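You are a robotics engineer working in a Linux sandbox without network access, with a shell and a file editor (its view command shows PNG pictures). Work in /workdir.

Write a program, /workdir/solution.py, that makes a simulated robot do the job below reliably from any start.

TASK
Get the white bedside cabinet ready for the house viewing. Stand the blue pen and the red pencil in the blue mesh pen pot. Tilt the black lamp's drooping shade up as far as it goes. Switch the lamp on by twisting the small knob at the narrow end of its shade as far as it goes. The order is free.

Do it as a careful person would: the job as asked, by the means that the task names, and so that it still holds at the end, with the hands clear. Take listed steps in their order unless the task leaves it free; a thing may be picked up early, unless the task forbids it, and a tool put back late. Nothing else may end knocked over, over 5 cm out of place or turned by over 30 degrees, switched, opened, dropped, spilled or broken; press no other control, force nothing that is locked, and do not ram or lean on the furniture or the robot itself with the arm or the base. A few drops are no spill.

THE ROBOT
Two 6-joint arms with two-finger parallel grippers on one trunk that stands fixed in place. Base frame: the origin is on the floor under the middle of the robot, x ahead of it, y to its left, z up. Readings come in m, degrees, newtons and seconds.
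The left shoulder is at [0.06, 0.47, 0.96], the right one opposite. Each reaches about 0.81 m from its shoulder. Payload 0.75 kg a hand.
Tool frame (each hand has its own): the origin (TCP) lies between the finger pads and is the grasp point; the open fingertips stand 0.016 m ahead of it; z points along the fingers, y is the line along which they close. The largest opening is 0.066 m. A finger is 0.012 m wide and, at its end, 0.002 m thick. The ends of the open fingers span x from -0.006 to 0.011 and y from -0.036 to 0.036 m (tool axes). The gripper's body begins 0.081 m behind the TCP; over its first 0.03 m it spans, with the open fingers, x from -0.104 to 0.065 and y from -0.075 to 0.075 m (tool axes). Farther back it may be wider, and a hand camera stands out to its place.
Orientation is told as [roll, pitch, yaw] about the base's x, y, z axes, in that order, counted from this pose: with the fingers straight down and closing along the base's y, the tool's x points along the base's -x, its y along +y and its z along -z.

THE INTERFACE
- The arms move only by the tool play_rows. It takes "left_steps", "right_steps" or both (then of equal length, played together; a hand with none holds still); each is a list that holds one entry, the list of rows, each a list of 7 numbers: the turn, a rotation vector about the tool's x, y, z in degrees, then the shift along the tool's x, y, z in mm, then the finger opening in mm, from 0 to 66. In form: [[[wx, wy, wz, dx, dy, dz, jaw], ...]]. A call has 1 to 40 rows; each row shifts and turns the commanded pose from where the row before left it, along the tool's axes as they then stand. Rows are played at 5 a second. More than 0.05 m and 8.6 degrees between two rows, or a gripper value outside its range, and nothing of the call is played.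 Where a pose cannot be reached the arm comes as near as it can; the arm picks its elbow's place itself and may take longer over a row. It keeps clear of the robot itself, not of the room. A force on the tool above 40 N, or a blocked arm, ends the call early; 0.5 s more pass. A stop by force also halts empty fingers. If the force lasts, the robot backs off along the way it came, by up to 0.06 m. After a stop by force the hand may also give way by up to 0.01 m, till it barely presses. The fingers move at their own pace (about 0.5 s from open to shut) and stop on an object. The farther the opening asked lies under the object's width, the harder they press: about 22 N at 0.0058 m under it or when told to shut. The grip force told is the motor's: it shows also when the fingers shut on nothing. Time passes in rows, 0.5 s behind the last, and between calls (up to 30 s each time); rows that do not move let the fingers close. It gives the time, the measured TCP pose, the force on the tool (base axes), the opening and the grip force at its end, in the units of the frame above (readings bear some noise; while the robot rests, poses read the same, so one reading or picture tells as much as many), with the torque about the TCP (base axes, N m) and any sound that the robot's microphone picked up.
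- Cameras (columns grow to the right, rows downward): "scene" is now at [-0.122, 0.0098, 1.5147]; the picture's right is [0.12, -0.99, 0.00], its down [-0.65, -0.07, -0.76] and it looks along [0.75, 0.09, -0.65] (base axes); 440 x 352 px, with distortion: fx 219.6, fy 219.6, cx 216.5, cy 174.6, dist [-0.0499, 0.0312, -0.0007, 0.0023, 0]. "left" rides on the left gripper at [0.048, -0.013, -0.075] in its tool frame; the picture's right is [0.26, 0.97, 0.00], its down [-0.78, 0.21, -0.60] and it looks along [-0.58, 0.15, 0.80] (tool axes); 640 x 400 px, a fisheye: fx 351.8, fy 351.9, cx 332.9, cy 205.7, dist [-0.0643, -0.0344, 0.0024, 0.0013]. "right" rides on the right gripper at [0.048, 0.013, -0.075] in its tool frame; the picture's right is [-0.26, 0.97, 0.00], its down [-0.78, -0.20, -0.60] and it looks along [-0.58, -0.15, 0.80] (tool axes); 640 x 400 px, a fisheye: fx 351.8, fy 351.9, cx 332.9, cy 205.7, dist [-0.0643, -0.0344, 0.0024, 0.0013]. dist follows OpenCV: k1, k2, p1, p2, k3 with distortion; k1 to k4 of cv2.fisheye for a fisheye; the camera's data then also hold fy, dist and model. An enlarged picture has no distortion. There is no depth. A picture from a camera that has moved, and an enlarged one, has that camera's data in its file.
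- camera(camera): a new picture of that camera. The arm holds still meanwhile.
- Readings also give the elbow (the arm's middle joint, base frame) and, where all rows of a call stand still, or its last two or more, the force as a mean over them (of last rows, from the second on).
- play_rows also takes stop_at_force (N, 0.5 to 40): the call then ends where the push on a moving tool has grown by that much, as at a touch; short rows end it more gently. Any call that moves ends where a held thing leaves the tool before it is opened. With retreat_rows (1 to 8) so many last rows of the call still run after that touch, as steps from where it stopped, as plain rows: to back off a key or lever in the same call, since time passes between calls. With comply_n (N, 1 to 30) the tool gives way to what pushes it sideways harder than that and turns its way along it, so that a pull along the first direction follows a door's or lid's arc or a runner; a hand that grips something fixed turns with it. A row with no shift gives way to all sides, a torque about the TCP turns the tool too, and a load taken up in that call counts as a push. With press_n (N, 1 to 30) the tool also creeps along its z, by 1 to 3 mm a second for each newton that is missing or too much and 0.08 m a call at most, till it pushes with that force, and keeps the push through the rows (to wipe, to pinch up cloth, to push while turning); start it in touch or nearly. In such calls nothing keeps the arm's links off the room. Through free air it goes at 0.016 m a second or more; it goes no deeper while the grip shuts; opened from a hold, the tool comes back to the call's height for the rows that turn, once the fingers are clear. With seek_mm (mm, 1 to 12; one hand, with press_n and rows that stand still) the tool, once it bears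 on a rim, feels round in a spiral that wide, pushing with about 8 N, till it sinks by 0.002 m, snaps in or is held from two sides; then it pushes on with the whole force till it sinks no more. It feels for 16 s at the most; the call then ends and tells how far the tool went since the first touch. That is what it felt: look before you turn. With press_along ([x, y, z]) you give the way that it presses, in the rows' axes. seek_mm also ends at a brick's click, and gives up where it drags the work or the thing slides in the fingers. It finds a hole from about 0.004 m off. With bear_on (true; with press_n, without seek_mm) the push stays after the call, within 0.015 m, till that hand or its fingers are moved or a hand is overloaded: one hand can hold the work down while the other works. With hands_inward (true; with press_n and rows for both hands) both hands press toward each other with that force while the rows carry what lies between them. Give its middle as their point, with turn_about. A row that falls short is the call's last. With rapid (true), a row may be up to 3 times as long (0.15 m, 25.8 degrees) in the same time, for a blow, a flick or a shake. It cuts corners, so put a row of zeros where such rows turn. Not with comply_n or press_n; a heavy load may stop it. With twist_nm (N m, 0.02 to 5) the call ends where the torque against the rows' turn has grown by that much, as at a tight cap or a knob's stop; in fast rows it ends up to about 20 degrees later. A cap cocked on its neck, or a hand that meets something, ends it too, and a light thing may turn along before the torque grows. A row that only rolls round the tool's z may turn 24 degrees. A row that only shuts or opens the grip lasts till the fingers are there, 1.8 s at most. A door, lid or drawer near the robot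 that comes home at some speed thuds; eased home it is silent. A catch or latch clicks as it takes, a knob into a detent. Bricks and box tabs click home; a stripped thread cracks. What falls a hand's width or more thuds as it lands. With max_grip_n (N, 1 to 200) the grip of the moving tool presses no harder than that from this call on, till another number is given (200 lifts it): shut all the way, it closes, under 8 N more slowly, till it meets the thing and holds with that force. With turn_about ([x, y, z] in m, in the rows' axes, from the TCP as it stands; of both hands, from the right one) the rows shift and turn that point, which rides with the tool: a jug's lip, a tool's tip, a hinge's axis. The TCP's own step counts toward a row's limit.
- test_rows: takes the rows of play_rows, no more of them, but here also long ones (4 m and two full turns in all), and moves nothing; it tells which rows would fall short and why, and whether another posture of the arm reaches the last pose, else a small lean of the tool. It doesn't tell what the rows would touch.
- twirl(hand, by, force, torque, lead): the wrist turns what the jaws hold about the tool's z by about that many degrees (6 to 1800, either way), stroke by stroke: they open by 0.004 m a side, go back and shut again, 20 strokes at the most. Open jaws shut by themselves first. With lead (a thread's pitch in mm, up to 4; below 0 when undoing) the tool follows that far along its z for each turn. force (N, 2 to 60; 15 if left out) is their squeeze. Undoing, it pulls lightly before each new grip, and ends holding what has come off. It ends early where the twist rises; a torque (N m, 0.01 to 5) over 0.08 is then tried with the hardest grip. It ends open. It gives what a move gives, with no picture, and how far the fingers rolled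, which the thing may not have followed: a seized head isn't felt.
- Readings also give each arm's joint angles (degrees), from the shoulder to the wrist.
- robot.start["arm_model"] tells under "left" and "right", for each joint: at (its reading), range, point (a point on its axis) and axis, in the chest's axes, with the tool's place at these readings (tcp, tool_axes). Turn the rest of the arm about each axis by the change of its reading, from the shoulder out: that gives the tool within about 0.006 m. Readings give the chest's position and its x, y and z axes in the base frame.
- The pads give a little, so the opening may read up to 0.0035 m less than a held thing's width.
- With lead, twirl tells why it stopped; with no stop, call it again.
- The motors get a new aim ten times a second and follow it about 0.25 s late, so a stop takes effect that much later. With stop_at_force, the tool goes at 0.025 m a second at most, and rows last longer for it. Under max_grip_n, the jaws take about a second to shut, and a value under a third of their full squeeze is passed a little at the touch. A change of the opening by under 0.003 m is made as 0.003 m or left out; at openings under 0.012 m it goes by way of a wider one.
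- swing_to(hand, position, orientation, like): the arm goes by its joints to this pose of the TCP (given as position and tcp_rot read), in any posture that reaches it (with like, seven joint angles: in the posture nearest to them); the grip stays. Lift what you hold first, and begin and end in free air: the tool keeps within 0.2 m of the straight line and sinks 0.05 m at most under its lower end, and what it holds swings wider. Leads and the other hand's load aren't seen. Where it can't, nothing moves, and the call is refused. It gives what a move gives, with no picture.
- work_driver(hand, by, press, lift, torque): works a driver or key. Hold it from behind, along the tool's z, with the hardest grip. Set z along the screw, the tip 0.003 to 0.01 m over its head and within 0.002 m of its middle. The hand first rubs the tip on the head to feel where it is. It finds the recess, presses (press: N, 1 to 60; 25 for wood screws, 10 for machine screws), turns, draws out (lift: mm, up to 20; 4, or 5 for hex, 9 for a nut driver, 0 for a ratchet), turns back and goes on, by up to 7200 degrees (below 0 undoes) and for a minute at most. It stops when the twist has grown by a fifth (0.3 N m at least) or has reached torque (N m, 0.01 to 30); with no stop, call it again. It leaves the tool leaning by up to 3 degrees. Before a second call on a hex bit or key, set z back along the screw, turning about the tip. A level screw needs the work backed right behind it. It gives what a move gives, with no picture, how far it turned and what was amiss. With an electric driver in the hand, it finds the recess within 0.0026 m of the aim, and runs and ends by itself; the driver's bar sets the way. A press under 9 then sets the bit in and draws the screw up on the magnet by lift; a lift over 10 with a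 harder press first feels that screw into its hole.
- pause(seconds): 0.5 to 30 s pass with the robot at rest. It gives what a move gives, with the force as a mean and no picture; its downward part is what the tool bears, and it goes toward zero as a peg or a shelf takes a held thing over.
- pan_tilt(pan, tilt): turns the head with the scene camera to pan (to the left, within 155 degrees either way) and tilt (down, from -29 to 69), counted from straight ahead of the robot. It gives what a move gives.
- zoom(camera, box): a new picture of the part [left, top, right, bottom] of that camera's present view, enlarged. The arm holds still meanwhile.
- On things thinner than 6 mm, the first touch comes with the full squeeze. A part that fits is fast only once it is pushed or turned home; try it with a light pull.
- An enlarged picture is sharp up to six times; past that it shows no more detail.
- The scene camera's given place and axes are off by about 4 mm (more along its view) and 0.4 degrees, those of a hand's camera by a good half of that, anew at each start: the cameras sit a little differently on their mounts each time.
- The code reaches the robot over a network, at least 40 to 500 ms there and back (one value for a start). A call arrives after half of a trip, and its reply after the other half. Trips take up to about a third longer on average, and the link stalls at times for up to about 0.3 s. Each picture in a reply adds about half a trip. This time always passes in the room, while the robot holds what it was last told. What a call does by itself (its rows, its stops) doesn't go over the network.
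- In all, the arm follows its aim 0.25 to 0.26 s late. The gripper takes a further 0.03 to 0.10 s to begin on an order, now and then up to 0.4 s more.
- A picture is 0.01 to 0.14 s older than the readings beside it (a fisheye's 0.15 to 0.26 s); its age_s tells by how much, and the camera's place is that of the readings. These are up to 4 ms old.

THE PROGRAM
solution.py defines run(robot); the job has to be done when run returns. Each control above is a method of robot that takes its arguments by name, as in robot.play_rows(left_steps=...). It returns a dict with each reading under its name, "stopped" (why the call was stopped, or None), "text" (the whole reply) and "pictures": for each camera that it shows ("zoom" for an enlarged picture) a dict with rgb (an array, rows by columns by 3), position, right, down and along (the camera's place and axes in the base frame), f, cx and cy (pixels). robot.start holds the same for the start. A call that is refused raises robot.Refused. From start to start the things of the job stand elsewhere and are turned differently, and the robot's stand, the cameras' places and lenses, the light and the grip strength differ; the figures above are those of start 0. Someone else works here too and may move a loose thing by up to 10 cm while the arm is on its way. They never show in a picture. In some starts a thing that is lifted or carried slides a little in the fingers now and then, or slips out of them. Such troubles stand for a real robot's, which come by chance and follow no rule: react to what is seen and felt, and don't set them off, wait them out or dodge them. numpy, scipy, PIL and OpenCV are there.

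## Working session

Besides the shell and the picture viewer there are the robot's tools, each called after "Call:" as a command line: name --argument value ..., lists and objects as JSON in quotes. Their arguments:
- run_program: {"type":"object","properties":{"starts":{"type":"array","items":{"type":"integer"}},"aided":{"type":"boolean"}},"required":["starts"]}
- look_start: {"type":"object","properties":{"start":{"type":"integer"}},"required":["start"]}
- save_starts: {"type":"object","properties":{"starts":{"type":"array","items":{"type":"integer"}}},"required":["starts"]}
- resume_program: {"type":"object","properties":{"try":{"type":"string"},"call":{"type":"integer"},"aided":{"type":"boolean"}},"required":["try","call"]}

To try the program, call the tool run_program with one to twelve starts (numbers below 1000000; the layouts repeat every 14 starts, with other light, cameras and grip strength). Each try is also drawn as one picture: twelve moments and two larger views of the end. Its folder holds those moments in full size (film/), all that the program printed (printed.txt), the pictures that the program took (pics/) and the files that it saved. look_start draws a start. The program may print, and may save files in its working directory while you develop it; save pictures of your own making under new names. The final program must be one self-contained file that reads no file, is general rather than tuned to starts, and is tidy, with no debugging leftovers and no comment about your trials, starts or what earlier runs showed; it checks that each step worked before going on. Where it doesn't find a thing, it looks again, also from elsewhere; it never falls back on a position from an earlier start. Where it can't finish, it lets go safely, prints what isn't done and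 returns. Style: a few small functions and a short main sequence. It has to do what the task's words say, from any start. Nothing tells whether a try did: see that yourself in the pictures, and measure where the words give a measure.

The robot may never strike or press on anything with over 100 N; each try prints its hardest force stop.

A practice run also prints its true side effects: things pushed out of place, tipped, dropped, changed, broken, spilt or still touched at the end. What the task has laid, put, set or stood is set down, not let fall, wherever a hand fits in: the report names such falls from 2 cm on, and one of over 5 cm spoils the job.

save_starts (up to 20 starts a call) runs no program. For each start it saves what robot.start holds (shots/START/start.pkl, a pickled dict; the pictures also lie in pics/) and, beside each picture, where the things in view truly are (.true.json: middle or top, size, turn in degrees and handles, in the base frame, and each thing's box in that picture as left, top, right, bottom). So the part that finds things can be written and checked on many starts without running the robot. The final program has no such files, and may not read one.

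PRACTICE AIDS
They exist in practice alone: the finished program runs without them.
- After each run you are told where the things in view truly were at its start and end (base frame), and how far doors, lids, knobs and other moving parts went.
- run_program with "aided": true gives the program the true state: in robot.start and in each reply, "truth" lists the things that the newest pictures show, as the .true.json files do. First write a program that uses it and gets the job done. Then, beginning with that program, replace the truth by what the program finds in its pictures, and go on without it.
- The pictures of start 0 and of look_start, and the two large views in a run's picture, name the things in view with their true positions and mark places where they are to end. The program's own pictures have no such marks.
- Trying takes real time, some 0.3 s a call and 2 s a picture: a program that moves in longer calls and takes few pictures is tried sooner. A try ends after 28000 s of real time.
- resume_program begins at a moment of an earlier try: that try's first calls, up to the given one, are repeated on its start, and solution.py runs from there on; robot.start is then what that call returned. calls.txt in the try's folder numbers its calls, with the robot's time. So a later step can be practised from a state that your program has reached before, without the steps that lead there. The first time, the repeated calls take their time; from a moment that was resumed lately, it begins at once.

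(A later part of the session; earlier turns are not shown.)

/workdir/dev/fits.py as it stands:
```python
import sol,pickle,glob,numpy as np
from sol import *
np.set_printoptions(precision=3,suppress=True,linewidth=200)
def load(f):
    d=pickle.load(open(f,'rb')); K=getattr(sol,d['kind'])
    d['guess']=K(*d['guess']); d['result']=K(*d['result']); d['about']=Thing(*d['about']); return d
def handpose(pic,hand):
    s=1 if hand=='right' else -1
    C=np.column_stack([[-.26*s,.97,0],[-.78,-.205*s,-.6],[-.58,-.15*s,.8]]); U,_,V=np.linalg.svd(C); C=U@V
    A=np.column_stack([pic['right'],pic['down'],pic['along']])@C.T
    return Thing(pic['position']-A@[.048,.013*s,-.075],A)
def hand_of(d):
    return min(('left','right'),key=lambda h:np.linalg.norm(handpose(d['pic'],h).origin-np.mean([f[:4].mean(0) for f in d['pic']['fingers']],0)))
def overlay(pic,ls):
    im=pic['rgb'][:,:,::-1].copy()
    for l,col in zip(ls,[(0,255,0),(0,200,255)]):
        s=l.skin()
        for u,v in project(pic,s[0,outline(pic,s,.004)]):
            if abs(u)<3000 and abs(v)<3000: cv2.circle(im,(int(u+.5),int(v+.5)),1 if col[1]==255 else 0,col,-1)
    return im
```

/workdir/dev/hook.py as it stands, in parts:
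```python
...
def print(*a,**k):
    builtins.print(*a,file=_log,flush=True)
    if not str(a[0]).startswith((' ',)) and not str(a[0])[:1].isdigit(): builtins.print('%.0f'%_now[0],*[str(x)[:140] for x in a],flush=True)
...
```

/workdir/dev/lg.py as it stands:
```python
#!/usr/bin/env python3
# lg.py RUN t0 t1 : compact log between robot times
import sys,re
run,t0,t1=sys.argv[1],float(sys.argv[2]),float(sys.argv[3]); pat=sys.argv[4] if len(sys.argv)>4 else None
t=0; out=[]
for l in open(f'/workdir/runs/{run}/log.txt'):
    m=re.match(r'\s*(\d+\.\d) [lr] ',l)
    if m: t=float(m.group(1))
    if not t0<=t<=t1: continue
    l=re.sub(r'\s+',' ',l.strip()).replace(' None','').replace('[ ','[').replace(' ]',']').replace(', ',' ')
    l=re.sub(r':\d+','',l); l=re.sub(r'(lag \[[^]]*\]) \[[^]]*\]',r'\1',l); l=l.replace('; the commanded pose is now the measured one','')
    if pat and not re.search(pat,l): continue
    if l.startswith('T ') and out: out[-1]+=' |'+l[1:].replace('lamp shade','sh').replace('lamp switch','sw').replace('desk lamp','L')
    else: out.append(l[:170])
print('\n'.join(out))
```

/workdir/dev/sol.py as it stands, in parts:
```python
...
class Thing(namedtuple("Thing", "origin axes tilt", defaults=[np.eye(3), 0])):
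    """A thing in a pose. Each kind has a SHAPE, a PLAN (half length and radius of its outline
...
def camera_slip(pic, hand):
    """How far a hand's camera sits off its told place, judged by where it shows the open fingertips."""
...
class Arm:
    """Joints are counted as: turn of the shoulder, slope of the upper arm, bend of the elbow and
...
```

```bash
cd /workdir/dev; cat e6.py; ls; python3 lg.py 017_start5 330 700 | grep -n -i -E "knob|switch_on|FIT|click" | cut -c1-200 | head -60
```

```text
def run(robot):
    room=resumed_room(robot); arm=room.right; k=[0]
    def both(tag,seen):
        k[0]+=1
        snap('s%02d_%s_h'%(k[0],tag),room.close_up(room.head,room.lamp.shade().at(0,0,.015),.03))
        p=arm.picture(); p['hand']=(arm.position,arm.axes); p['seen']=tuple(seen); snap('s%02d_%s_r'%(k[0],tag),p)
    arm.grip(66)
    arm.travel(*knob_pose(room.lamp, 0.06, 0.07))
    seen = arm.sight(room.lamp, ROUGH)
    arm.move(*knob_pose(seen, 0.03, 0.04), within=0.004)
    seen = arm.sight(seen, ROUGH / 3)
    arm.move(*knob_pose(seen, 0.015, 0))
    seen = arm.sight(seen, ROUGH / 4)
    both('back',seen)
    for i in range(2):
        arm.move(*knob_pose(seen, 0, 0)); both('open',seen); s2=arm.sight(seen,ROUGH/4)
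        print('   KNOB in tool',(Thing(s2.shade().at(0,0,.013)).carried(Thing(arm.position,arm.axes),BASE).origin*1000).round(1))
        arm.grip(20); both('half',seen)
        with suppress(Failed): arm.grip(0,12)
        both('shut',seen)
        with suppress(Failed): arm.follow([(arm.aim[0], arm.aim[1] @ turn(Z, -60))], 0.01)
        both('rolled',seen)
        arm.relax(); arm.grip(66)
__pycache__
build.sh
calib.py
e1.py
e2.py
e3.py
e4.py
e5.py
e6.py
ed.py
fit.py
fits.py
hook.py
lg.py
lib.py
mont.py
none.py
sol.py
sol_v0.py
sol_v1.py
t1.py
t10.py
t11.py
t12.py
t13.py
t14.py
t15.py
t16.py
t17.py
t2.py
t3.py
t4.py
t5.py
t6.py
t7.py
t8.py
t9.py
3:FIT 36 Pencil share 1.00 at [0.5606 0.0893 0.7272] moved mm [-0.7 0.2 0.2] rot [-0.5 0.6 -0.1] z [0.357 -0.934 -0.011]
11:FIT 37 Pencil share 1.00 at [0.561 0.0884 0.7258] moved mm [0.4 -1. -8.2] rot [-1.1 0.1 -0.2] z [0.353 -0.936 0.006]
21:FIT 38 Pencil share 0.98 at [0.5617 0.0878 0.7251] moved mm [0.7 -0.5 -9.8] rot [0.4 -1.6 -0.1] z [0.352 -0.936 0.01]
27:FIT 39 Pencil share 1.00 at [0.5617 0.0879 0.7252] moved mm [0. 0. -9.3] rot [0.2 0.1 -0.] z [0.352 -0.936 0.007]
37:FIT 40 Pot share 0.94 at [0.4051 0.2628 0.7198] moved mm [-0.9 -1.2 -0.2] rot [-0.3 -0. 0.] z [-0. 0.005 1.]
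38:FIT 41 Pot share 0.80 at [0.4222 0.2716 0.7143] moved mm [17.1 8.8 -5.5] rot [-1.6 -4.5 0.6] z [-0.079 0.031 0.996]
39:FIT 42 Pencil share 0.83 at [0.4161 0.2477 0.948] moved mm [-2.7 0. -2.6] rot [1. 0.4 -1.] z [-0.01 0.102 -0.995]
40:FIT 43 Pencil share 0.99 at [0.4126 0.2489 0.9525] moved mm [-3.5 1.1 4.5] rot [-0.3 -1.2 0.] z [0.011 0.096 -0.995]
41:FIT 44 Pencil share 0.83 at [0.4084 0.2452 0.9467] moved mm [-4.2 -3.7 -5.8] rot [0.6 0.3 -0.6] z [0.007 0.107 -0.994]
44:FIT 45 Pot share 0.92 at [0.4052 0.2628 0.7196] moved mm [-0.8 -1.2 -0.4] rot [-0.3 -0. 0.] z [-0. 0.005 1.] | pencil [0.423 0.254 0.918] -92.0 85
45:FIT 46 Pot share 0.79 at [0.4221 0.2717 0.7143] moved mm [16.9 8.9 -5.3] rot [-1.6 -4.3 0.5] z [-0.076 0.033 0.997]
46:FIT 47 Pencil share 0.84 at [0.4164 0.2487 0.919] moved mm [-0.2 -0.3 -0.3] rot [0. 0. -0.] z [-0.002 0.091 -0.996]
47:FIT 48 Pencil share 0.92 at [0.42 0.2482 0.9232] moved mm [3.6 -0.6 4.2] rot [-0.1 -0.2 0.] z [0.001 0.09 -0.996]
48:FIT 49 Pencil share 0.83 at [0.4199 0.2495 0.9237] moved mm [-0.1 1.4 0.5] rot [0.1 0. -0.1] z [0.001 0.092 -0.996]
64:FIT 50 Lamp share 0.91 at [0.4712 -0.0976 0.7108] moved mm [0.2 -0. -0.1] rot [0. -0. -0.] tilt 33.8 cap moved [0.1 -0. -0.]
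65:FIT 51 Pot share 0.92 at [0.4053 0.2629 0.7195] moved mm [-0.7 -1.1 -0.5] rot [-0.3 -0. 0.] z [-0.001 0.005 1.]
66:FIT 52 Lamp share 0.92 at [0.4713 -0.0976 0.7107] moved mm [0. 0. -0.2] rot [0. 0. -0.1] tilt 33.7 cap moved [0.1 -0. -0.1]
67:FIT 53 Pot share 0.92 at [0.4053 0.263 0.7194] moved mm [-0.7 -1. -0.6] rot [-0.3 -0. 0.] z [-0.001 0.005 1.]
68:445.9 r grip<switch_on [0.2608 -0.4203 1.1322] lag [-1.5 0.6 4.5] F [2.2 0.8 -1.3] o 0.066 q [14 -27 102 0 105 14]
69:453.2 r travel<switch_on [0.427 -0.1655 0.9669] lag [2. 2.6 2.6] F [-5.7 -2.4 5.2] o 0.066 q [16 32 111 104 87 -97]
71:FIT 54 Lamp share 0.81 at [0.453 -0.0957 0.699] moved mm [-18.2 1.9 -11.7] rot [-4.1 -1.3 2.8] tilt 33.4 cap moved [-26.4 24.4 -13.3]
72:459.2 r move<switch_on [0.4253 -0.1168 0.97] lag [0.9 3.1 13.5] F [-9.0 -5.0 0.7] o 0.066 q [22 32 105 103 80 -92]
73:460.6 r move<switch_on [0.4255 -0.1133 0.972] lag [1.6 2.8 25.1] F [-2.0 -0.8 -8.8] o 0.066 q [22 31 105 103 79 -91]
74:462.1 r move<switch_on [0.4276 -0.1126 0.983] lag [0.3 1.7 25.6] F [-1.4 -1.4 -9.9] o 0.066 q [22 30 104 103 79 -91]
75:FIT 55 Lamp share 0.83 at [0.4598 -0.0983 0.7042] moved mm [6.7 -2.6 5.3] rot [0.2 -0.9 -0.7] tilt 33.4 cap moved [2.3 -3.4 5.3]
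76:466.2 r move<switch_on [0.4528 -0.1031 1.0111] lag [2.2 2.8 6.4] F [-15.0 -6.7 2.6] o 0.066 q [22 31 97 102 77 -84]
77:467.5 r move<switch_on [0.4564 -0.1004 1.0153] lag [0.7 2.8 8.5] F [-14.6 -8.4 3.0] o 0.066 q [22 31 96 102 76 -84]
78:468.7 r move<switch_on [0.4566 -0.1 1.0156] lag [-0.9 2.5 10.4] F [-3.8 -3.1 1.6] o 0.066 q [22 31 95 102 76 -83]
79:469.9 r move<switch_on [0.456 -0.0992 1.016] lag [-2. 1.3 11.9] F [7.2 3.1 0.5] o 0.066 q [23 31 95 102 76 -84]
80:471.1 r move<switch_on [0.4551 -0.1 1.0131] lag [-2.1 1. 16.2] F [11.3 5.1 -1.2] o 0.066 q [23 31 96 102 76 -84]
81:472.2 r move<switch_on [0.4544 -0.1003 1.0124] lag [-1.6 0.9 21.3] F [-3.1 0.4 -4.4] o 0.066 q [23 31 96 103 77 -84]
82:FIT 56 Lamp share 0.88 at [0.4612 -0.0996 0.7045] moved mm [1.5 -1.2 0.3] rot [0.3 0. -0.9] tilt 33.4 cap moved [2.1 -3. 0.5]
83:476.3 r grip<switch_on [0.4545 -0.1003 1.0135] lag [-1.7 0.9 20.2] F [2.9 0.2 -4.4] o 0.0241 q [23 31 96 102 77 -84]
84:477.8 r move<twist_knob [0.4533 -0.0911 1.0112] lag [2.2 2.7 7.] F [-12.9 -7.0 3.0] o 0.0241 q [24 31 96 103 75 -84]
85:479.0 r move<twist_knob [0.4565 -0.0882 1.0151] lag [1.2 2.4 10.2] F [-10.4 -6.6 2.3] o 0.0241 q [24 31 95 104 75 -84]
86:480.2 r move<twist_knob [0.4579 -0.0878 1.0175] lag [-1.1 1.8 10.9] F [0.6 -0.9 0.9] o 0.0241 q [24 31 95 104 75 -84]
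87:481.5 r move<twist_knob [0.4572 -0.0877 1.0162] lag [-2.8 1. 12.9] F [3.6 1.7 -0.5] o 0.0241 q [24 31 95 104 75 -84]
88:482.6 r move<twist_knob [0.4558 -0.0878 1.0162] lag [-3.1 0.4 14.9] F [10.4 5.4 -1.7] o 0.0241 q [24 31 95 104 75 -84]
89:483.8 r move<twist_knob [0.4553 -0.0881 1.0157] lag [-2.9 0. 17.5] F [13.1 6.5 -3.0] o 0.0241 q [24 31 95 104 75 -84]
90:485.7 r grip<twist_knob [0.4532 -0.088 1.0181] lag [-0.8 -0.1 15.1] F [4.7 3.1 -1.0] o 0.0105 q [24 31 95 104 76 -84] | sh [0.462 0.002 1.047] 35.0 | sw [0.468 -0.09 1.036] 1.7 | L [0.468 -0.094 0.
91:488.5 r twist_knob<switch_on [0.4527 -0.0883 1.0182] lag [-0.3 0.2 15.] F [4.0 1.3 -0.1] o 0.0105 q [24 31 95 104 76 -144] click | sh [0.462 0.001 1.047] 35.0 | sw [0.468 -0.091 1.036] 61.2
92:489.8 r relax<twist_knob [0.4527 -0.0884 1.018] lag [0. 0.1 0.2] F [-2.2 -1.2 7.5] o 0.0105 q [24 31 95 104 76 -144] | sh [0.461 0.001 1.047] 35.0 | sw [0.468 -0.091 1.036] 61.3 | L [0.468 -0.094 0
93:491.2 r grip<twist_knob [0.4525 -0.0884 1.015] lag [0.2 0.1 3.2] F [-0.8 -0.1 4.7] o 0.0245 q [24 31 95 104 76 -144] | sw [0.468 -0.091 1.035] 61.2
94:494.1 r move<twist_knob [0.4542 -0.0883 1.0117] lag [1.3 -0.1 6.5] F [-3.2 -2.6 3.3] o 0.0245 q [24 31 95 103 75 -84]
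95:495.4 r move<twist_knob [0.4547 -0.0883 1.0121] lag [2.1 -0.3 12.7] F [-0.2 -0.2 0.1] o 0.0245 q [24 31 95 104 75 -83]
96:496.7 r move<twist_knob [0.4556 -0.0881 1.0142] lag [2.1 -0.6 16.7] F [-9.2 -4.5 -1.5] o 0.0245 q [24 31 95 104 75 -84]
97:497.8 r move<twist_knob [0.4569 -0.0883 1.0163] lag [0.7 -0.8 18.6] F [-8.4 -2.7 -2.0] o 0.0245 q [24 31 95 104 75 -84]
98:499.1 r move<twist_knob [0.457 -0.0882 1.0168] lag [-0.8 -1. 20.] F [4.5 1.9 -3.4] o 0.0245 q [24 31 95 104 75 -84]
99:500.4 r move<twist_knob [0.4569 -0.0883 1.0171] lag [-2.2 -1.2 21.2] F [10.1 5.1 -4.2] o 0.0245 q [24 31 95 104 75 -84]
100:502.2 r grip<twist_knob [0.455 -0.0881 1.0196] lag [-0.3 -1.4 18.7] F [14.6 5.1 -0.4] o 0.0105 q [24 31 95 104 75 -84] | sh [0.462 0.002 1.047] 35.0 | sw [0.468 -0.09 1.036] 62.7 | L [0.468 -0.094
101:505.2 r twist_knob<switch_on [0.4542 -0.0877 1.02] lag [0.5 -1.8 18.3] F [6.0 2.9 -1.0] o 0.0105 q [24 31 95 104 75 -144] | sh [0.463 0.002 1.047] 35.0 | sw [0.47 -0.09 1.036] 90.0 | L [0.469 -0.0
102:506.5 r relax<twist_knob [0.454 -0.0877 1.0196] lag [0.2 0. 0.4] F [-2.5 -1.7 6.6] o 0.0105 q [24 31 95 104 75 -144] | sw [0.469 -0.09 1.036] 90.0
103:507.9 r grip<twist_knob [0.4538 -0.0876 1.0167] lag [0.4 -0.1 3.3] F [-1.0 0.2 3.3] o 0.0245 q [24 31 95 104 75 -144] | sh [0.461 0.001 1.047] 35.0 | sw [0.468 -0.091 1.035] 89.9 | L [0.468 -0.094
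104:510.7 r move<twist_knob [0.4543 -0.0876 1.014] lag [1.2 -0.8 4.2] F [-0.7 -0.9 4.8] o 0.0245 q [24 31 95 104 75 -85]
105:512.0 r move<twist_knob [0.4546 -0.0877 1.0137] lag [2.1 -1.6 8.8] F [-1.2 -0.7 1.9] o 0.0245 q [24 31 95 104 75 -84]
106:513.1 r move<twist_knob [0.4559 -0.0891 1.0136] lag [1.8 -0.9 13.4] F [-0.9 -0.8 0.1] o 0.0245 q [24 31 95 104 75 -84]
107:514.3 r move<twist_knob [0.4571 -0.0893 1.015] lag [0.2 -0.1 16.6] F [3.9 2.0 -1.5] o 0.0245 q [24 31 95 104 75 -84]
108:515.5 r move<twist_knob [0.457 -0.0893 1.015] lag [-1.3 0.8 19.8] F [1.4 0.7 -5.1] o 0.0245 q [24 31 95 104 75 -84]
109:516.8 r move<twist_knob [0.4563 -0.0884 1.0159] lag [-2.1 0.7 22.2] F [-5.3 -1.9 -5.4] o 0.0245 q [24 31 95 104 75 -84]
110:518.9 r grip<twist_knob [0.4548 -0.0874 1.019] lag [-0.6 -0.3 19.1] F [-1.4 -0.6 0.4] o 0.0105 q [24 31 95 104 75 -84] | sh [0.462 0.002 1.047] 35.0 | sw [0.469 -0.09 1.036] 90.0 | L [0.468 -0.094
```

```bash
cd /workdir/dev; cat t16.py; echo ------; cat t15.py | head -40; python3 t16.py 2>&1 | tail -40
```

```text
from fits import *
from lib import loadpic
import time
T=pickle.load(open('../tmp/T.pkl','rb')); i=0
for n in range(14):
  st=pickle.load(open(f'../shots/{n}/start.pkl','rb'))
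  for h in ('left','right'):
    p=loadpic(f'../shots/{n}/pics/000_{h}.png')
    H=Thing(np.array(st[h+'_position']),Rotation.from_euler('xyz',st[h+'_tcp_rot'],degrees=True).as_matrix()@DOWN)
    t=time.time(); s=camera_slip(p,H)*1000; print(n,h[0],(-s-T[i]-[.4,0,.5]).round(1),end='; '); i+=1
print(time.time()-t)
------
from fits import *
from lib import loadpic
from scipy.optimize import least_squares
data=[]
for n in range(14):
  st=pickle.load(open(f'../shots/{n}/start.pkl','rb'))
  for h in ('left','right'):
    p=loadpic(f'../shots/{n}/pics/000_{h}.png')
    H=Thing(np.array(st[h+'_position']),Rotation.from_euler('xyz',st[h+'_tcp_rot'],degrees=True).as_matrix()@DOWN)
    data.append((p,H,toned(p,brightness),n,h))
def poly(g):
    xh,xl,zt,sh,so,sl,si=g; t=1.5; L=22
    P=np.array([(xh+sh*L,33+t+so*L,zt-L),(xh,33+t,zt),(xh,33,zt),(xl,33,zt),(xl-sl*L,33+si*L,zt-L)])
    return [P*[1,s,1]/1000 for s in (1,-1)]
W=np.array([(1-u)*np.eye(5)[i]+u*np.eye(5)[i+1] for i in (0,2,3) for u in np.linspace(.15,.85,7)])
SEG=np.repeat([0,2,3],7)
def pix(d,g,t):
    p,H=d[:2]; M=[];N=[]
    for P in poly(g):
        v=project(p,H.origin+(P+t/1000)@H.axes.T); m=project(p,H.origin+(W@P+t/1000)@H.axes.T)
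        e=unit(np.diff(v,axis=0))[SEG]; nn=np.column_stack([e[:,1],-e[:,0]]); nn*=np.sign(((m-v.mean(0))*nn).sum(1))[:,None]
        M.append(m);N.append(nn)
    return np.vstack(M),np.vstack(N)
g=np.array([8,-3,16,.2,.3,.2,0]); T=np.zeros((len(data),3))
for i,d in enumerate(data):
    best=-9
    for t in np.mgrid[-6:6.1:1,-4:4.1:1,-6:6.1:2].reshape(3,-1).T:
        m,nn=pix(d,g,t); s=np.clip(np.nan_to_num(sample(d[2],m+3*nn)-sample(d[2],m-3*nn)),-.3,.5).mean()-.001*(t**2).sum()
        if s>best: best,T[i]=s,t
for reach in (7,6,4,3,2):
    obs=[]
    for d,t in zip(data,T):
        m,nn=pix(d,g,t); o=np.linspace(-reach,reach,57)[:,None,None]
        s=np.nan_to_num(sample(d[2],m+(o+1)*nn)-sample(d[2],m+(o-1)*nn)); obs.append((m+o[s.argmax(0),0]*nn,s.max(0)>.15))
    def res(v):
        g,T=v[:7],v[7:].reshape(-1,3); r=[]
        for d,t,(q,ok) in zip(data,T,obs):
            m,nn=pix(d,g,t); r+=[((q-m)*nn).sum(1)*ok,t/5]
        return np.concatenate(r+[T.mean(0)*5])
    v=least_squares(res,np.r_[g,T.ravel()],loss='soft_l1',f_scale=.7,max_nfev=6).x; g,T=v[:7],v[7:].reshape(-1,3)
0 l [ 0.1 -0.3 -0.6]; 0 r [ 0.1 -0.1  0.5]; 1 l [ 0.6 -0.3 -1. ]; 1 r [ 0.3  0.5 -0.9]; 2 l [0.  0.1 0.3]; 2 r [ 0.2  0.2 -0.7]; 3 l [-0.  -0.1 -0.2]; 3 r [ 0.1 -0.1  0.3]; 4 l [0.2 0.2 0.4]; 4 r [ 0.1 -0.2 -0.3]; 5 l [ 0.2 -0.  -0. ]; 5 r [ 0.4 -0.2 -0.3]; 6 l [-0.3 -0.   0.6]; 6 r [ 0.2 -0.  -0.5]; 7 l [ 0.  -0.2 -0.3]; 7 r [-0.   0.1  0.1]; 8 l [-0.   0.2  0.3]; 8 r [0.1 0.1 0.4]; 9 l [ 0.  -0.2  0.3]; 9 r [ 0.   0.3 -0.2]; 10 l [ 0.2 -0.4 -0.2]; 10 r [ 0.5  0.3 -0.6]; 11 l [ 0.4  0.1 -0.9]; 11 r [ 0.1 -0.2 -0.3]; 12 l [0.1 0.2 0.6]; 12 r [ 0.3  0.3 -0.2]; 13 l [ 0.3 -0.  -0.4]; 13 r [ 0.4  0.2 -0.4]; 0.10538411140441895
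```

```bash
cd /workdir/dev; cat > t18.py <<'EOF'
from fits import *
import sys
for run in sys.argv[1:]:
    print(run)
    for f in sorted(glob.glob(f'../runs/{run}/fit*.pkl'),key=lambda s:int(s.split('fit')[-1][:-4])):
        d=load(f); p=d['pic']
        if p.get('model')!='fisheye': continue
        h=p['camera']; F=p['fingers']
        op=np.linalg.norm(F[0][0]-F[1][0])+.003
        if op<.064: continue
        # hand pose from the finger hulls
        hull=np.vstack([(Arm.FINGER_HULL+Y*op/2)*[1,s,1] for s in (1,-1)]); W=np.vstack(F)
        R=Rotation.align_vectors(W-W.mean(0),hull-hull.mean(0))[0].as_matrix(); H=Thing(W.mean(0)-R@hull.mean(0),R)
        print(' ',f.split('/')[-1][3:-4],h[0],d['kind'],(camera_slip(dict(p,fingers=[]),H)*1000).round(1),end=';')
    print()
EOF
python3 t18.py 017_start5 017_start0 017_start3
```

```text
017_start5
  03 r Lamp [ 0.  -2.5  5. ];  04 r Lamp [ 3.  1. -1.];  05 l Lamp [-3.  -0.5  0. ];  11 l Pen [-2.5 -0.5 -1. ];  12 l Pen [-2.5 -0.5 -1. ];  17 l Pen [-2.5 -0.5 -1. ];  18 l Pen [-2.  -0.5 -1. ];  35 l Pencil [-2.5 -0.5  0. ];  36 l Pencil [-3.  -0.5  0. ];  54 r Lamp [ 3.   0.5 -1. ];  55 r Lamp [ 4.  -0.5 -1. ];  56 r Lamp [ 3.5  0.  -1. ];
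017_start0
  03 r Lamp [-4.5 -1.5  2. ];  04 r Lamp [-3.5 -0.5  0. ];  05 l Lamp [ 2.  -2.5 -6. ];  11 l Pen [ 1.  -1.5 -3. ];  12 l Pen [ 1.5 -2.5 -6. ];  29 l Pencil [ 2. -2. -6.];  30 l Pencil [ 2.5 -2.5 -6. ];  46 r Lamp [-4.  -0.5  1. ];  47 r Lamp [-3.5 -0.5  0. ];  48 r Lamp [-4.  -0.5  1. ];  51 r Lamp [-4.5 -0.5  1. ];  52 r Lamp [-3.  -0.5  0. ];  53 r Lamp [-4. -1.  1.];  56 r Lamp [-4.  0.  0.];  57 r Lamp [-3. -1.  1.];  58 r Lamp [-4.  -0.5  0. ];  61 r Lamp [-4.  -0.5  1. ];  62 r Lamp [-4.  -0.5  0. ];  63 r Lamp [-4.  -1.5  1. ];  68 r Lamp [-3.5 -0.5  0. ];  69 r Lamp [-2.5  0.   0. ];  70 l Lamp [ 1.5 -2.5 -6. ];  79 r Lamp [-4.5 -1.   1. ];  80 r Lamp [-3.5 -1.   1. ];  81 r Lamp [-4.  -0.5  0. ];  84 r Lamp [-3.5 -0.5  0. ];  85 r Lamp [-3.  -0.5 -1. ];  86 r Lamp [-4. -1.  0.];  89 r Lamp [-4.  -0.5  0. ];  90 r Lamp [-3.  -1.5  0. ];  91 r Lamp [-4.  -0.5  1. ];  94 r Lamp [-3.5 -0.5  0. ];  95 r Lamp [-3.5 -0.5  0. ];  96 r Lamp [-4.5 -0.5  1. ];
017_start3
  03 r Lamp [-2.  -0.5  5. ];  04 r Lamp [-2.  -0.5  5. ];  05 l Lamp [-2.  -0.5 -1. ];  11 l Pen [-1. -1. -3.];  12 l Pen [-1.  -0.5 -3. ];  17 l Pen [-2.  0. -2.];  18 l Pen [-1.5  0.  -2. ];  35 l Pencil [-1.  -0.5 -1. ];  36 l Pencil [-1.  -0.5 -2. ];  52 r Lamp [-1.5 -0.5  4. ];  53 r Lamp [-1. -1.  4.];  54 r Lamp [-1.5 -1.   4. ];  57 r Lamp [-1.5 -0.5  4. ];  58 r Lamp [-1. -1.  4.];  59 r Lamp [-2.  0.  4.];  62 r Lamp [-1.5 -0.5  4. ];  63 r Lamp [-1.5 -1.   5. ];  64 r Lamp [-1.5 -1.   4. ];  69 r Lamp [-2.  -0.5  5. ];  70 r Lamp [-2.  -0.5  4. ];  71 l Lamp [-1.5 -0.5 -1. ];
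```

```bash
cd /workdir/dev; grep -n -E "TOUCH|MISS|FAILED" ../runs/017_start*/log.txt | cut -c1-150; python3 lg.py 017_start3 130 250 | grep -v "^FIT.*\(Pot\|Lamp\)" | cut -c1-230 | head -70
```

```text
../runs/017_start0/log.txt:120:   TOUCH Pen (-1, 76, -8) [-0.1  1.4  2.3]
../runs/017_start0/log.txt:122:   MISS [0.4 1.4 1.2]
../runs/017_start0/log.txt:206:   TOUCH Pencil (1, 69, 0) [0.3 0.8 1.2]
../runs/017_start0/log.txt:208:   MISS [1.1 0.8 6.3]
../runs/017_start0/log.txt:334:  FAILED: stopped in row 6 (right hand): the held thing left the tool; the commanded pose is now the measured one
../runs/017_start0/log.txt:392:  FAILED: stopped in row 9 (right hand): the held thing left the tool; the commanded pose is now the measured one
../runs/017_start0/log.txt:437:  FAILED: stopped in row 9 (right hand): the held thing left the tool; the commanded pose is now the measured one
../runs/017_start0/log.txt:478:  FAILED: stopped in row 9 (right hand): the held thing left the tool; the commanded pose is now the measured one
../runs/017_start0/log.txt:572:  FAILED: the left hand did not get there
../runs/017_start0/log.txt:655:  FAILED: stopped in row 8 (right hand): the held thing left the tool; the commanded pose is now the measured one
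../runs/017_start0/log.txt:694:  FAILED: the knob is not in the fingers
../runs/017_start0/log.txt:741:  FAILED: stopped in row 9 (right hand): the held thing left the tool; the commanded pose is now the measured one
../runs/017_start0/log.txt:783:  FAILED: stopped in row 9 (right hand): the held thing left the tool; the commanded pose is now the measured one
../runs/017_start3/log.txt:114:   TOUCH Pen (-1, 76, 0) [ 0.2  0.1 10.5]
../runs/017_start3/log.txt:116:   MISS [5.2 1.2 1.6]
../runs/017_start3/log.txt:119:  FAILED: the fingers closed on nothing
../runs/017_start3/log.txt:159:   TOUCH Pen (1, 76, 0) [ 0.5 -0.3 -1.1]
../runs/017_start3/log.txt:161:   MISS [2.3 0.4 2.6]
../runs/017_start3/log.txt:234:   TOUCH Pencil (-1, 62, 0) [ 0.4 -0.6  3.1]
../runs/017_start3/log.txt:236:   MISS [2.8 0.5 4.4]
../runs/017_start3/log.txt:320:  FAILED: stopped in row 1 (right hand): the held thing left the tool; the commanded pose is now the measured one
../runs/017_start3/log.txt:362:  FAILED: the knob is not in the fingers
../runs/017_start3/log.txt:524:  FAILED: the left hand did not get there
../runs/017_start5/log.txt:104:   TOUCH Pen (-1, 76, 0) [ 0.9 -0.9  1.3]
../runs/017_start5/log.txt:106:   MISS [1.6 0.1 0.5]
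../runs/017_start5/log.txt:112:  FAILED: stopped in row 7 (left hand): the held thing left the tool; the commanded pose is now the measured one
../runs/017_start5/log.txt:148:   TOUCH Pen (-1, 76, 0) [ 0.2 -1.4  0.8]
../runs/017_start5/log.txt:150:   MISS [0.8 1.1 0.8]
../runs/017_start5/log.txt:229:   TOUCH Pencil (1, 62, 8) [ 2.  -2.6  6.7]
../runs/017_start5/log.txt:231:   MISS [6.1 2.1 6.6]
../runs/017_start5/log.txt:239:   TOUCH Pencil (1, 62, 8) [ 4.2 -1.5  9.1]
../runs/017_start5/log.txt:241:   MISS [6.6 4.4 7.1]
../runs/017_start5/log.txt:245:   TOUCH Pencil (1, 62, 8) [ 1.4 -0.2  9.5]
../runs/017_start5/log.txt:247:   MISS [4.8 2.5 7.5]
130.2 l move<back_off [0.3468 0.1762 0.7885] lag [8.5 -6. 20.5] F [-2.2 0.1 -10.7] o 0.066 q [40 31 101 15 54 -113] | pen pot [0.307 0.267 0.769] 173.0 0
131.4 l move<back_off [0.3558 0.1701 0.8078] lag [8. -5.9 21.8] F [-1.5 0.7 -9.3] o 0.066 q [40 29 100 14 54 -113]
132.2 r grip<let_go [0.297 -0.1564 0.9405] lag [1.6 0.6 4.2] F [-1.1 -1.7 1.7] o 0.0658 q [42 -5 129 48 30 -87]
133.1 r relax<let_go [0.2968 -0.1569 0.9398] lag [0.2 0.5 0.7] F [0.7 0.5 4.1] o 0.0658 q [42 -5 129 48 30 -87]
133.9 r grip<let_go [0.2966 -0.157 0.9394] lag [0.4 0.6 1.1] F [-1.1 0.5 3.7] o 0.0658 q [42 -5 129 48 30 -87]
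135.7 r move<back_off [0.2878 -0.1934 0.9759] lag [0.6 -1.1 9.6] F [7.2 7.5 -1.3] o 0.0658 q [37 -14 130 40 40 -81]
141.8 l travel<park [0.262 0.4186 1.1217] lag [-2. 1.4 8.3] F [1.7 -1.0 -6.7] o 0.066 q [14 -26 103 0 104 13] | pen pot [0.306 0.27 0.769] 173.0 0
142.6 l move<travel [0.2617 0.4191 1.122] lag [-1.7 0.9 8.] F [3.3 -2.0 -6.8] o 0.066 q [14 -26 103 0 105 14]
143.5 l move<travel [0.2607 0.4207 1.1295] lag [-2.4 0.2 8.5] F [2.7 -1.1 -8.1] o 0.066 q [14 -27 102 0 105 14]
148.6 r travel<park [0.2595 -0.4188 1.1238] lag [0.5 -1.2 6.2] F [-3.1 0.9 -10.0] o 0.0658 q [14 -27 104 0 104 14]
149.4 r move<travel [0.2594 -0.4191 1.1242] lag [0.6 -0.9 5.8] F [-3.0 0.4 -9.8] o 0.0658 q [14 -27 104 0 104 14]
FIT 16 Pen share 0.95 at [0.3055 0.1318 0.724] moved mm [-2.5 -2.2 -0.] rot [-0. 0. 0.4] z [0.805 0.593 -0.]
154.8 r grip<look_at [0.2594 -0.4194 1.1254] lag [0.6 -0.6 4.6] F [-1.0 0.4 -4.7] o 0.0658 q [14 -27 103 0 104 14]
CHOOSE ((0.28 -0.24 0.92) 180) cost 0.0 gaps [0.062] joints [[39 13 122 73 32 -122]]
161.7 r travel<look_at [0.2821 -0.1566 0.8962] lag [3.1 4.2 4.5] F [-7.6 -8.1 2.6] o 0.0658 q [39 2 134 72 33 -121]
162.5 r move<travel [0.2825 -0.1557 0.8965] lag [2.7 3.3 4.2] F [-4.4 -7.0 3.1] o 0.0658 q [39 2 134 73 33 -122]
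163.3 r move<travel [0.284 -0.153 0.8986] lag [4. 3.9 6.4] F [-6.7 -9.0 -0.2] o 0.0658 q [40 2 134 72 32 -122]
164.2 l grip<pick_up [0.2601 0.4208 1.1333] lag [-1.8 0.1 4.7] F [4.7 -2.0 -0.5] o 0.066 q [14 -27 102 0 105 14]
CHOOSE (1 76 0) cost 1.0 gaps [0.026 0.025 0.032] joints [[-66 41 90 17 54 -113] [-65 45 91 18 49 -114] [-64 49 91 20 44 -115]]
170.1 l travel<pick_up [0.2655 0.11 0.8296] lag [2.1 -6.1 3.1] F [-5.7 14.0 3.0] o 0.066 q [67 26 101 -16 58 112]
170.9 l move<travel [0.2657 0.1094 0.8286] lag [1.9 -5.5 4.1] F [-4.6 13.4 4.4] o 0.066 q [67 26 100 -16 58 112]
171.8 l move<travel [0.2679 0.103 0.8326] lag [1.6 -4.6 4.1] F [-5.0 14.4 1.0] o 0.066 q [67 26 99 -16 58 112]
FIT 17 Pen share 0.93 at [0.2899 0.1277 0.7253] moved mm [-15.6 -4.1 -3.7] rot [-2.7 4.2 -0.8] z [0.81 0.579 -0.087]
174.2 l move<pick_up [0.2672 0.1112 0.779] lag [-0.1 0.2 -0.6] F [0.8 -3.8 5.7] o 0.066 q [64 31 104 -12 48 108]
FIT 18 Pen share 0.89 at [0.2918 0.1274 0.7252] moved mm [1.9 -0.3 -0.1] rot [-0.2 0.1 0.6] z [0.804 0.588 -0.09]
175.8 l grip<pick_up [0.2666 0.112 0.7774] lag [0.5 -0.6 1.] F [0.7 -4.3 4.3] o 0.036 q [64 31 104 -12 48 108]
177.1 l move<touch_down [0.2722 0.1168 0.75] lag [2. -2.2 0.8] F [-2.3 0.7 5.8] o 0.036 q [63 35 104 -13 44 109]
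177.9 l move<touch_down [0.2731 0.1167 0.749] lag [3.1 -4.3 2.7] F [-5.4 7.6 5.6] o 0.036 q [63 35 104 -12 44 108]
178.7 l move<touch_down [0.2742 0.1146 0.7491] lag [3.1 -4.3 4.4] F [-2.9 4.6 3.5] o 0.036 q [63 35 104 -12 43 109]
181.3 l press_down<touch_down [0.2747 0.1143 0.7377] lag [2.6 -4. 15.8] F [-5.7 9.4 10.5] o 0.0355 q [63 36 104 -13 42 109]
TOUCH Pen (1 76 0) [0.5 -0.3 -1.1]
FIT 19 Pen share 0.93 at [0.2949 0.1294 0.7231] moved mm [3.1 2. -1.] rot [1.9 -2.7 -0.2] z [0.809 0.586 -0.032]
MISS [2.3 0.4 2.6]
182.9 l grip<pick_up [0.2765 0.112 0.7378] lag [-1.8 2.3 -0.1] F [-3.9 8.5 10.2] o 0.0108 q [63 37 103 -13 42 110] | pen [0.315 0.139 0.725] 38.0 4
183.8 l relax<pick_up [0.2765 0.112 0.7378] lag [0. 0. 0.] F [-1.0 1.9 9.0] o 0.0108 q [63 37 103 -13 42 110]
185.9 l move<back_off [0.2637 0.1165 0.7867] lag [3.7 -10.2 20.3] F [0.5 1.6 -10.3] o 0.0108 q [64 30 103 -11 51 108] | pen [0.302 0.144 0.775] 38.0 1
187.2 l move<back_off [0.2671 0.1062 0.8064] lag [4. -10.1 20.8] F [0.6 0.5 -9.3] o 0.0108 q [64 28 102 -11 52 108] | pen [0.306 0.133 0.794] 38.0 3
CHOOSE (-90,) cost 7.8 gaps [0.05 0.027 0.015] joints [[-2 8 130 -81 77 -44] [-2 13 131 -82 76 -36] [-5 34 132 -88 64 -16]]
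192.9 l travel<hang_over_pot [0.3033 0.2684 0.9842] lag [1. 0.1 -0.2] F [1.5 -1.0 7.5] o 0.0107 q [2 -3 141 80 77 43] | pen [0.293 0.259 0.93] 110.0 83
193.7 l move<travel [0.3035 0.2685 0.984] lag [0.8 -0. -0.] F [0.6 -0.6 7.5] o 0.0107 q [2 -3 141 81 77 43] | pen [0.293 0.259 0.93] 111.0 83
FIT 22 Pen share 0.76 at [0.2974 0.2586 0.9531] moved mm [-6.1 1.5 -4.1] rot [3. 1.7 -3.9] z [-0.016 0.144 -0.989]
FIT 23 Pen share 0.86 at [0.3023 0.2584 0.9538] moved mm [4.9 -0.2 0.7] rot [0.1 1.8 0.1] z [-0.047 0.145 -0.988]
FIT 24 Pen share 0.77 at [0.2987 0.2593 0.9515] moved mm [-3.6 0.9 -2.3] rot [-0.6 -0.4 0.8] z [-0.043 0.133 -0.99]
STICK [0.2978 0.2621 0.9307] [-0.043 0.1334 -0.9901]
198.3 l move<hang_over_pot [0.3071 0.2702 0.9589] lag [0.7 0.1 0.4] F [1.3 -1.9 5.8] o 0.0107 q [1 4 142 83 78 32] | pen [0.298 0.258 0.906] 90.0 85 | pen [0.299 0.258 0.906] 90.0 85 | pen [0.298 0.258 0.906] 90.0 85
FIT 27 Pen share 0.79 at [0.304 0.2597 0.9266] moved mm [0.2 -0.2 0.1] rot [0.1 0. -0.1] z [0.004 0.098 -0.995]
FIT 28 Pen share 0.86 at [0.3077 0.2594 0.9295] moved mm [3.7 -0.2 2.8] rot [0. 0.6 0.] z [-0.007 0.099 -0.995]
FIT 29 Pen share 0.76 at [0.3038 0.2596 0.9267] moved mm [-3.9 0.2 -2.8] rot [-0.2 -0.1 0.2] z [-0.006 0.095 -0.995]
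STICK [0.3037 0.2616 0.9058] [-0.0056 0.0955 -0.9954]
202.7 l move<put_in_pot [0.3075 0.2711 0.9501] lag [-0.1 0.3 -1.] F [2.7 -0.4 6.5] o 0.0107 q [1 6 142 84 78 29] | pen [0.299 0.259 0.898] 85.0 86
204.3 l move<put_in_pot [0.3073 0.2672 0.9048] lag [0.1 -1. -0.8] F [-0.9 1.5 6.0] o 0.0107 q [3 14 143 85 74 22] | pen [0.298 0.258 0.853] 87.0 82
206.0 l move<put_in_pot [0.306 0.267 0.859] lag [1.4 -0.7 -0.8] F [-2.8 2.5 6.8] o 0.0107 q [4 20 143 87 68 15] | pen [0.297 0.262 0.808] 88.0 78
FLOOR at [0.3074 0.268 0.8427]
209.0 l press_down<set_down [0.3047 0.2671 0.8486] lag [2.7 -0.8 9.6] F [-5.4 2.0 7.0] o 0.0107 q [4 23 143 88 68 13] | pen [0.296 0.262 0.797] 88.0 78
210.0 l relax<set_down [0.3048 0.2671 0.8485] lag [-0.1 0. 0.1] F [-1.0 -0.3 5.7] o 0.0107 q [4 23 143 88 68 12]
211.0 l grip<set_down [0.3047 0.2672 0.8484] lag [0. -0.1 0.2] F [-0.6 -0.2 6.1] o 0.0298 q [4 23 143 88 68 12] | pen [0.308 0.264 0.782] 117.0 65 | pen pot [0.306 0.269 0.769] 173.0 0
213.2 l move<set_down [0.3017 0.3136 0.8979] lag [3. 0. 9.1] F [3.5 -1.2 -11.2] o 0.0298 q [-7 11 143 74 74 25]
219.0 l travel<park [0.2618 0.4194 1.1209] lag [-1.8 0.6 9.1] F [2.4 0.5 -8.5] o 0.0298 q [14 -26 104 0 104 14]
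219.8 l move<travel [0.2614 0.4198 1.1219] lag [-1.4 0.2 8.1] F [3.7 0.1 -7.2] o 0.0298 q [14 -26 104 0 104 14]
220.6 l move<travel [0.2603 0.4197 1.1292] lag [-1.7 0.5 8.9] F [2.6 0.6 -8.0] o 0.0298 q [14 -27 102 0 105 14]
227.3 r travel<park [0.2613 -0.4192 1.1228] lag [-1.3 -0.8 7.2] F [-1.6 0.8 -9.7] o 0.0658 q [14 -26 103 0 104 13]
228.1 r move<travel [0.2614 -0.4193 1.1233] lag [-1.4 -0.7 6.7] F [-0.1 1.5 -8.2] o 0.0658 q [14 -26 103 0 104 14]
228.9 r move<travel [0.2606 -0.4206 1.1287] lag [-2. -0.1 8.] F [2.3 0.1 -7.7] o 0.0658 q [14 -27 103 0 105 14]
FIT 34 Pencil share 0.86 at [0.5461 0.1113 0.7232] moved mm [0.1 1.3 -0.8] rot [0.2 0.1 -1.4] z [-0.416 0.91 0.003]
238.1 r grip<look_at [0.2599 -0.4207 1.1315] lag [-1.3 0. 5.2] F [2.0 0.8 -1.7] o 0.0658 q [14 -27 102 0 105 14]
CHOOSE ((0.28 -0.24 0.92) 180) cost 0.0 gaps [0.061] joints [[39 13 122 73 32 -122]]
244.8 r travel<look_at [0.2807 -0.1567 0.8959] lag [4.6 4.3 4.8] F [-8.1 -8.8 1.9] o 0.0658 q [39 2 134 72 32 -122]
245.6 r move<travel [0.2811 -0.1561 0.8964] lag [4.2 3.7 4.3] F [-7.6 -8.7 1.6] o 0.0658 q [39 2 134 72 32 -122]
246.4 r move<travel [0.2856 -0.1522 0.8994] lag [3.9 3.5 5.5] F [-9.5 -6.6 1.9] o 0.0658 q [40 2 134 73 32 -122]
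247.4 l grip<pick_up [0.2596 0.4196 1.1336] lag [-1. 0.6 4.5] F [1.9 -2.2 -2.0] o 0.0658 q [14 -27 102 0 105 14]
```

```bash
cd /workdir/dev; python3 lg.py 017_start3 112 131 | cut -c1-250; echo; python3 lg.py 017_start5 325 360 | cut -c1-200; head -c 1500 ../shots/3/pics/000_scene.true.json
```

```text
112.3 l travel<pick_up [0.3751 0.1878 0.836] lag [2.3 -3.1 -3.5] F [-11.3 8.7 2.3] o 0.0656 q [36 27 98 15 61 -116] | pen pot [0.322 0.247 0.769] -179.0 0
113.1 l move<travel [0.3757 0.1865 0.8357] lag [1.7 -1.8 -3.2] F [-11.4 9.4 2.4] o 0.0656 q [36 27 97 15 61 -116]
FIT 11 Pen share 0.92 at [0.2912 0.1205 0.7261] moved mm [-14.4 -11.3 -2.8] rot [1. -1.5 -0.5] z [0.81 0.585 0.031]
115.6 l move<pick_up [0.353 0.1621 0.7866] lag [-2.6 1.1 -7.7] F [3.1 -1.0 5.5] o 0.0656 q [41 32 101 16 51 -114] | pen pot [0.314 0.253 0.769] 177.0 0
116.4 l move<pick_up [0.3494 0.1637 0.7781] lag [-1.7 0.7 -7.] F [-1.3 3.2 4.0] o 0.0656 q [41 33 101 16 51 -113] | pen pot [0.311 0.255 0.769] 176.0 0
FIT 12 Pen share 0.91 at [0.293 0.1243 0.726] moved mm [1.9 3.8 -0.1] rot [0.1 -0. 0.2] z [0.808 0.589 0.032]
118.0 l grip<pick_up [0.3496 0.1634 0.7775] lag [-1.9 1. -6.4] F [-4.0 3.9 3.7] o 0.0355 q [41 33 101 15 50 -113]
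119.1 l move<touch_down [0.3486 0.1609 0.7594] lag [-3.4 1.4 -7.6] F [3.5 -1.6 5.9] o 0.0355 q [41 35 101 16 47 -114]
119.9 l move<touch_down [0.3452 0.1626 0.7518] lag [-3.5 1.1 -7.7] F [3.2 -2.1 6.0] o 0.0355 q [42 36 102 17 46 -115]
122.5 l press_down<touch_down [0.3454 0.1624 0.7503] lag [-3.7 1.3 -6.2] F [-2.9 3.1 10.4] o 0.0355 q [42 36 102 17 46 -115]
TOUCH Pen (-1 76 0) [0.2 0.1 10.5]
FIT 13 Pen share 0.93 at [0.2975 0.128 0.731] moved mm [4.5 3.6 -5.6] rot [1.5 -2.1 0.7] z [0.798 0.598 0.078]
MISS [5.2 1.2 1.6]
124.1 l grip<pick_up [0.3454 0.1623 0.7502] lag [0. 0.1 0.1] F [-3.8 4.7 9.4] o 0.0 q [42 36 102 17 46 -114]
125.0 l relax<pick_up [0.3454 0.1624 0.7502] lag [0. -0.1 0.] F [-1.0 0.8 8.6] o 0.0 q [42 36 102 17 46 -114]
FAILED: the fingers closed on nothing
standing the pen in the pot: the fingers closed on nothing
125.8 l grip<let_go [0.3454 0.1625 0.7502] lag [0. -0.2 0.] F [-1.0 1.0 9.9] o 0.0 q [42 36 102 17 46 -114]
126.5 l relax<let_go [0.3454 0.1625 0.7502] lag [0. 0. 0.] F [-0.7 1.2 9.3] o 0.0 q [42 36 102 17 46 -114]
128.2 l grip<let_go [0.3453 0.1624 0.7504] lag [0.1 0.1 -0.2] F [-0.7 0.9 -0.5] o 0.066 q [42 36 102 17 46 -114] | pen pot [0.31 0.26 0.769] 172.0 0
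130.2 l move<back_off [0.3468 0.1762 0.7885] lag [8.5 -6. 20.5] F [-2.2 0.1 -10.7] o 0.066 q [40 31 101 15 54 -113] | pen pot [0.307 0.267 0.769] 173.0 0

327.2 l travel<pick_up [0.5071 0.173 0.8131] lag [5.5 -6. 8.3] F [-13.9 8.1 4.8] o 0.066 q [29 34 94 28 30 -66]
328.5 l move<travel [0.5088 0.1716 0.8137] lag [3.8 -4.6 7.7] F [-16.6 10.2 3.9] o 0.066 q [29 34 94 27 30 -66]
329.6 l move<travel [0.5109 0.1674 0.8173] lag [5.4 -5.1 11.8] F [-13.6 7.8 1.7] o 0.066 q [29 34 93 27 30 -65]
FIT 35 Pencil share 1.00 at [0.5613 0.0892 0.727] moved mm [7.5 3.8 -1.3] rot [0.6 0.5 2.9] z [0.359 -0.933 -0.015]
333.4 l move<pick_up [0.527 0.1492 0.766] lag [6.2 -4.7 7.4] F [-15.1 9.3 5.2] o 0.066 q [31 44 86 24 27 -60]
334.9 l move<pick_up [0.5347 0.1442 0.7732] lag [4.8 -4.4 7.6] F [-17.9 10.1 4.0] o 0.066 q [31 44 84 23 28 -58]
FIT 36 Pencil share 1.00 at [0.5606 0.0893 0.7272] moved mm [-0.7 0.2 0.2] rot [-0.5 0.6 -0.1] z [0.357 -0.934 -0.011]
337.5 l grip<pick_up [0.5346 0.1433 0.7734] lag [4.9 -3.5 7.4] F [-13.1 8.7 4.8] o 0.036 q [31 44 84 22 28 -57]
339.3 l move<touch_down [0.5398 0.1352 0.7445] lag [3.9 -5.7 5.7] F [-16.7 11.1 8.4] o 0.036 q [31 49 80 23 28 -58]
340.6 l move<touch_down [0.5418 0.1298 0.746] lag [5.8 -6.1 9.8] F [-15.1 10.1 6.8] o 0.036 q [32 50 79 23 28 -58]
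341.9 l move<touch_down [0.5431 0.128 0.7475] lag [6.4 -4.6 12.5] F [-10.3 7.4 4.9] o 0.036 q [32 50 78 23 27 -58]
343.2 l move<touch_down [0.5436 0.1277 0.7478] lag [6.5 -2.8 14.8] F [2.1 -1.3 0.6] o 0.036 q [32 50 78 23 27 -58]
346.2 l press_down<touch_down [0.5457 0.1269 0.7449] lag [4.4 -2. 17.7] F [-15.9 9.6 7.4] o 0.0364 q [32 50 78 24 26 -59]
TOUCH Pencil (1 62 8) [2. -2.6 6.7]
FIT 37 Pencil share 1.00 at [0.561 0.0884 0.7258] moved mm [0.4 -1. -8.2] rot [-1.1 0.1 -0.2] z [0.353 -0.936 0.006]
MISS [6.1 2.1 6.6]
348.7 l move<touch_down [0.5459 0.1264 0.7451] lag [-1.7 2.3 2.9] F [7.4 -5.2 -0.8] o 0.036 q [32 50 78 26 26 -60]
349.9 l move<touch_down [0.5441 0.1277 0.7446] lag [-1.7 3.4 6.3] F [19.9 -13.5 -3.7] o 0.0354 q [32 50 79 26 26 -61]
351.2 l move<touch_down [0.5428 0.1288 0.7447] lag [-0.3 3.3 9.5] F [16.1 -12.1 -5.8] o 0.0357 q [32 50 79 26 26 -61]
352.3 l move<touch_down [0.5415 0.13 0.7445] lag [2.3 2.1 13.] F [5.9 -6.1 -4.7] o 0.0357 q [31 50 79 26 27 -61]
353.6 l move<touch_down [0.5424 0.1322 0.7448] lag [4.1 -1.4 16.2] F [8.5 -5.5 -5.8] o 0.036 q [31 50 79 26 27 -61]
354.9 l move<touch_down [0.5447 0.1309 0.7457] lag [3.5 -3.5 18.5] F [13.3 -5.2 -7.5] o 0.036 q [31 50 79 25 26 -60]
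357.9 l press_down<touch_down [0.5484 0.1272 0.7451] lag [-0.2 0.2 19.1] F [-13.4 8.5 11.3] o 0.0364 q [31 50 79 27 24 -62]
TOUCH Pencil (1 62 8) [4.2 -1.5 9.1]
FIT 38 Pencil share 0.98 at [0.5617 0.0878 0.7251] moved mm [0.7 -0.5 -9.8] rot [0.4 -1.6 -0.1] z [0.352 -0.936 0.01]
MISS [6.6 4.4 7.1]
{"time_s": 0.0, "things": [{"name": "pen", "centre": [0.314, 0.139, 0.725], "size": [0.142, 0.012, 0.01], "yaw": 37.0, "tilt": 0, "foot_top_z": [0.72, 0.73], "box": [203, 218, 215, 241]}, {"name": "pen pot", "centre": [0.398, 0.305, 0.769], "size": [0.08, 0.08, 0.098], "yaw": -179.0, "tilt": 0, "foot_top_z": [0.72, 0.818], "box": [172, 192, 190, 216]}, {"name": "pencil", "centre": [0.535, 0.112, 0.724], "size": [0.172, 0.008, 0.008], "yaw": -65.0, "tilt": 0, "foot_top_z": [0.72, 0.728], "box": [207, 193, 236, 199]}, {"name": "lamp shade", "centre": [0.447, -0.001, 0.986], "handles": [[0.451, -0.033, 1.033]], "moves": "turns", "axis": [0.99, 0.14, 0.0], "pivot": [0.454, -0.05, 1.017], "now": -28.0, "shut_open": [-30.0, 35.0], "box": [226, 160, 260, 195]}, {"name": "lamp switch", "centre": [0.454, -0.053, 1.063], "handles": [[0.454, -0.054, 1.065]], "moves": "turns", "axis": [0.08, -0.56, 0.83], "pivot": [0.453, -0.047, 1.054], "now": -0.0, "shut_open": [0.0, 90.0]}, {"name": "desk lamp", "centre": [0.46, -0.095, 0.871], "size": [0.148, 0.148, 0.303], "yaw": -82.0, "tilt": 0, "foot_top_z": [0.72, 1.023], "box": [244, 171, 273, 224]}]}
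```

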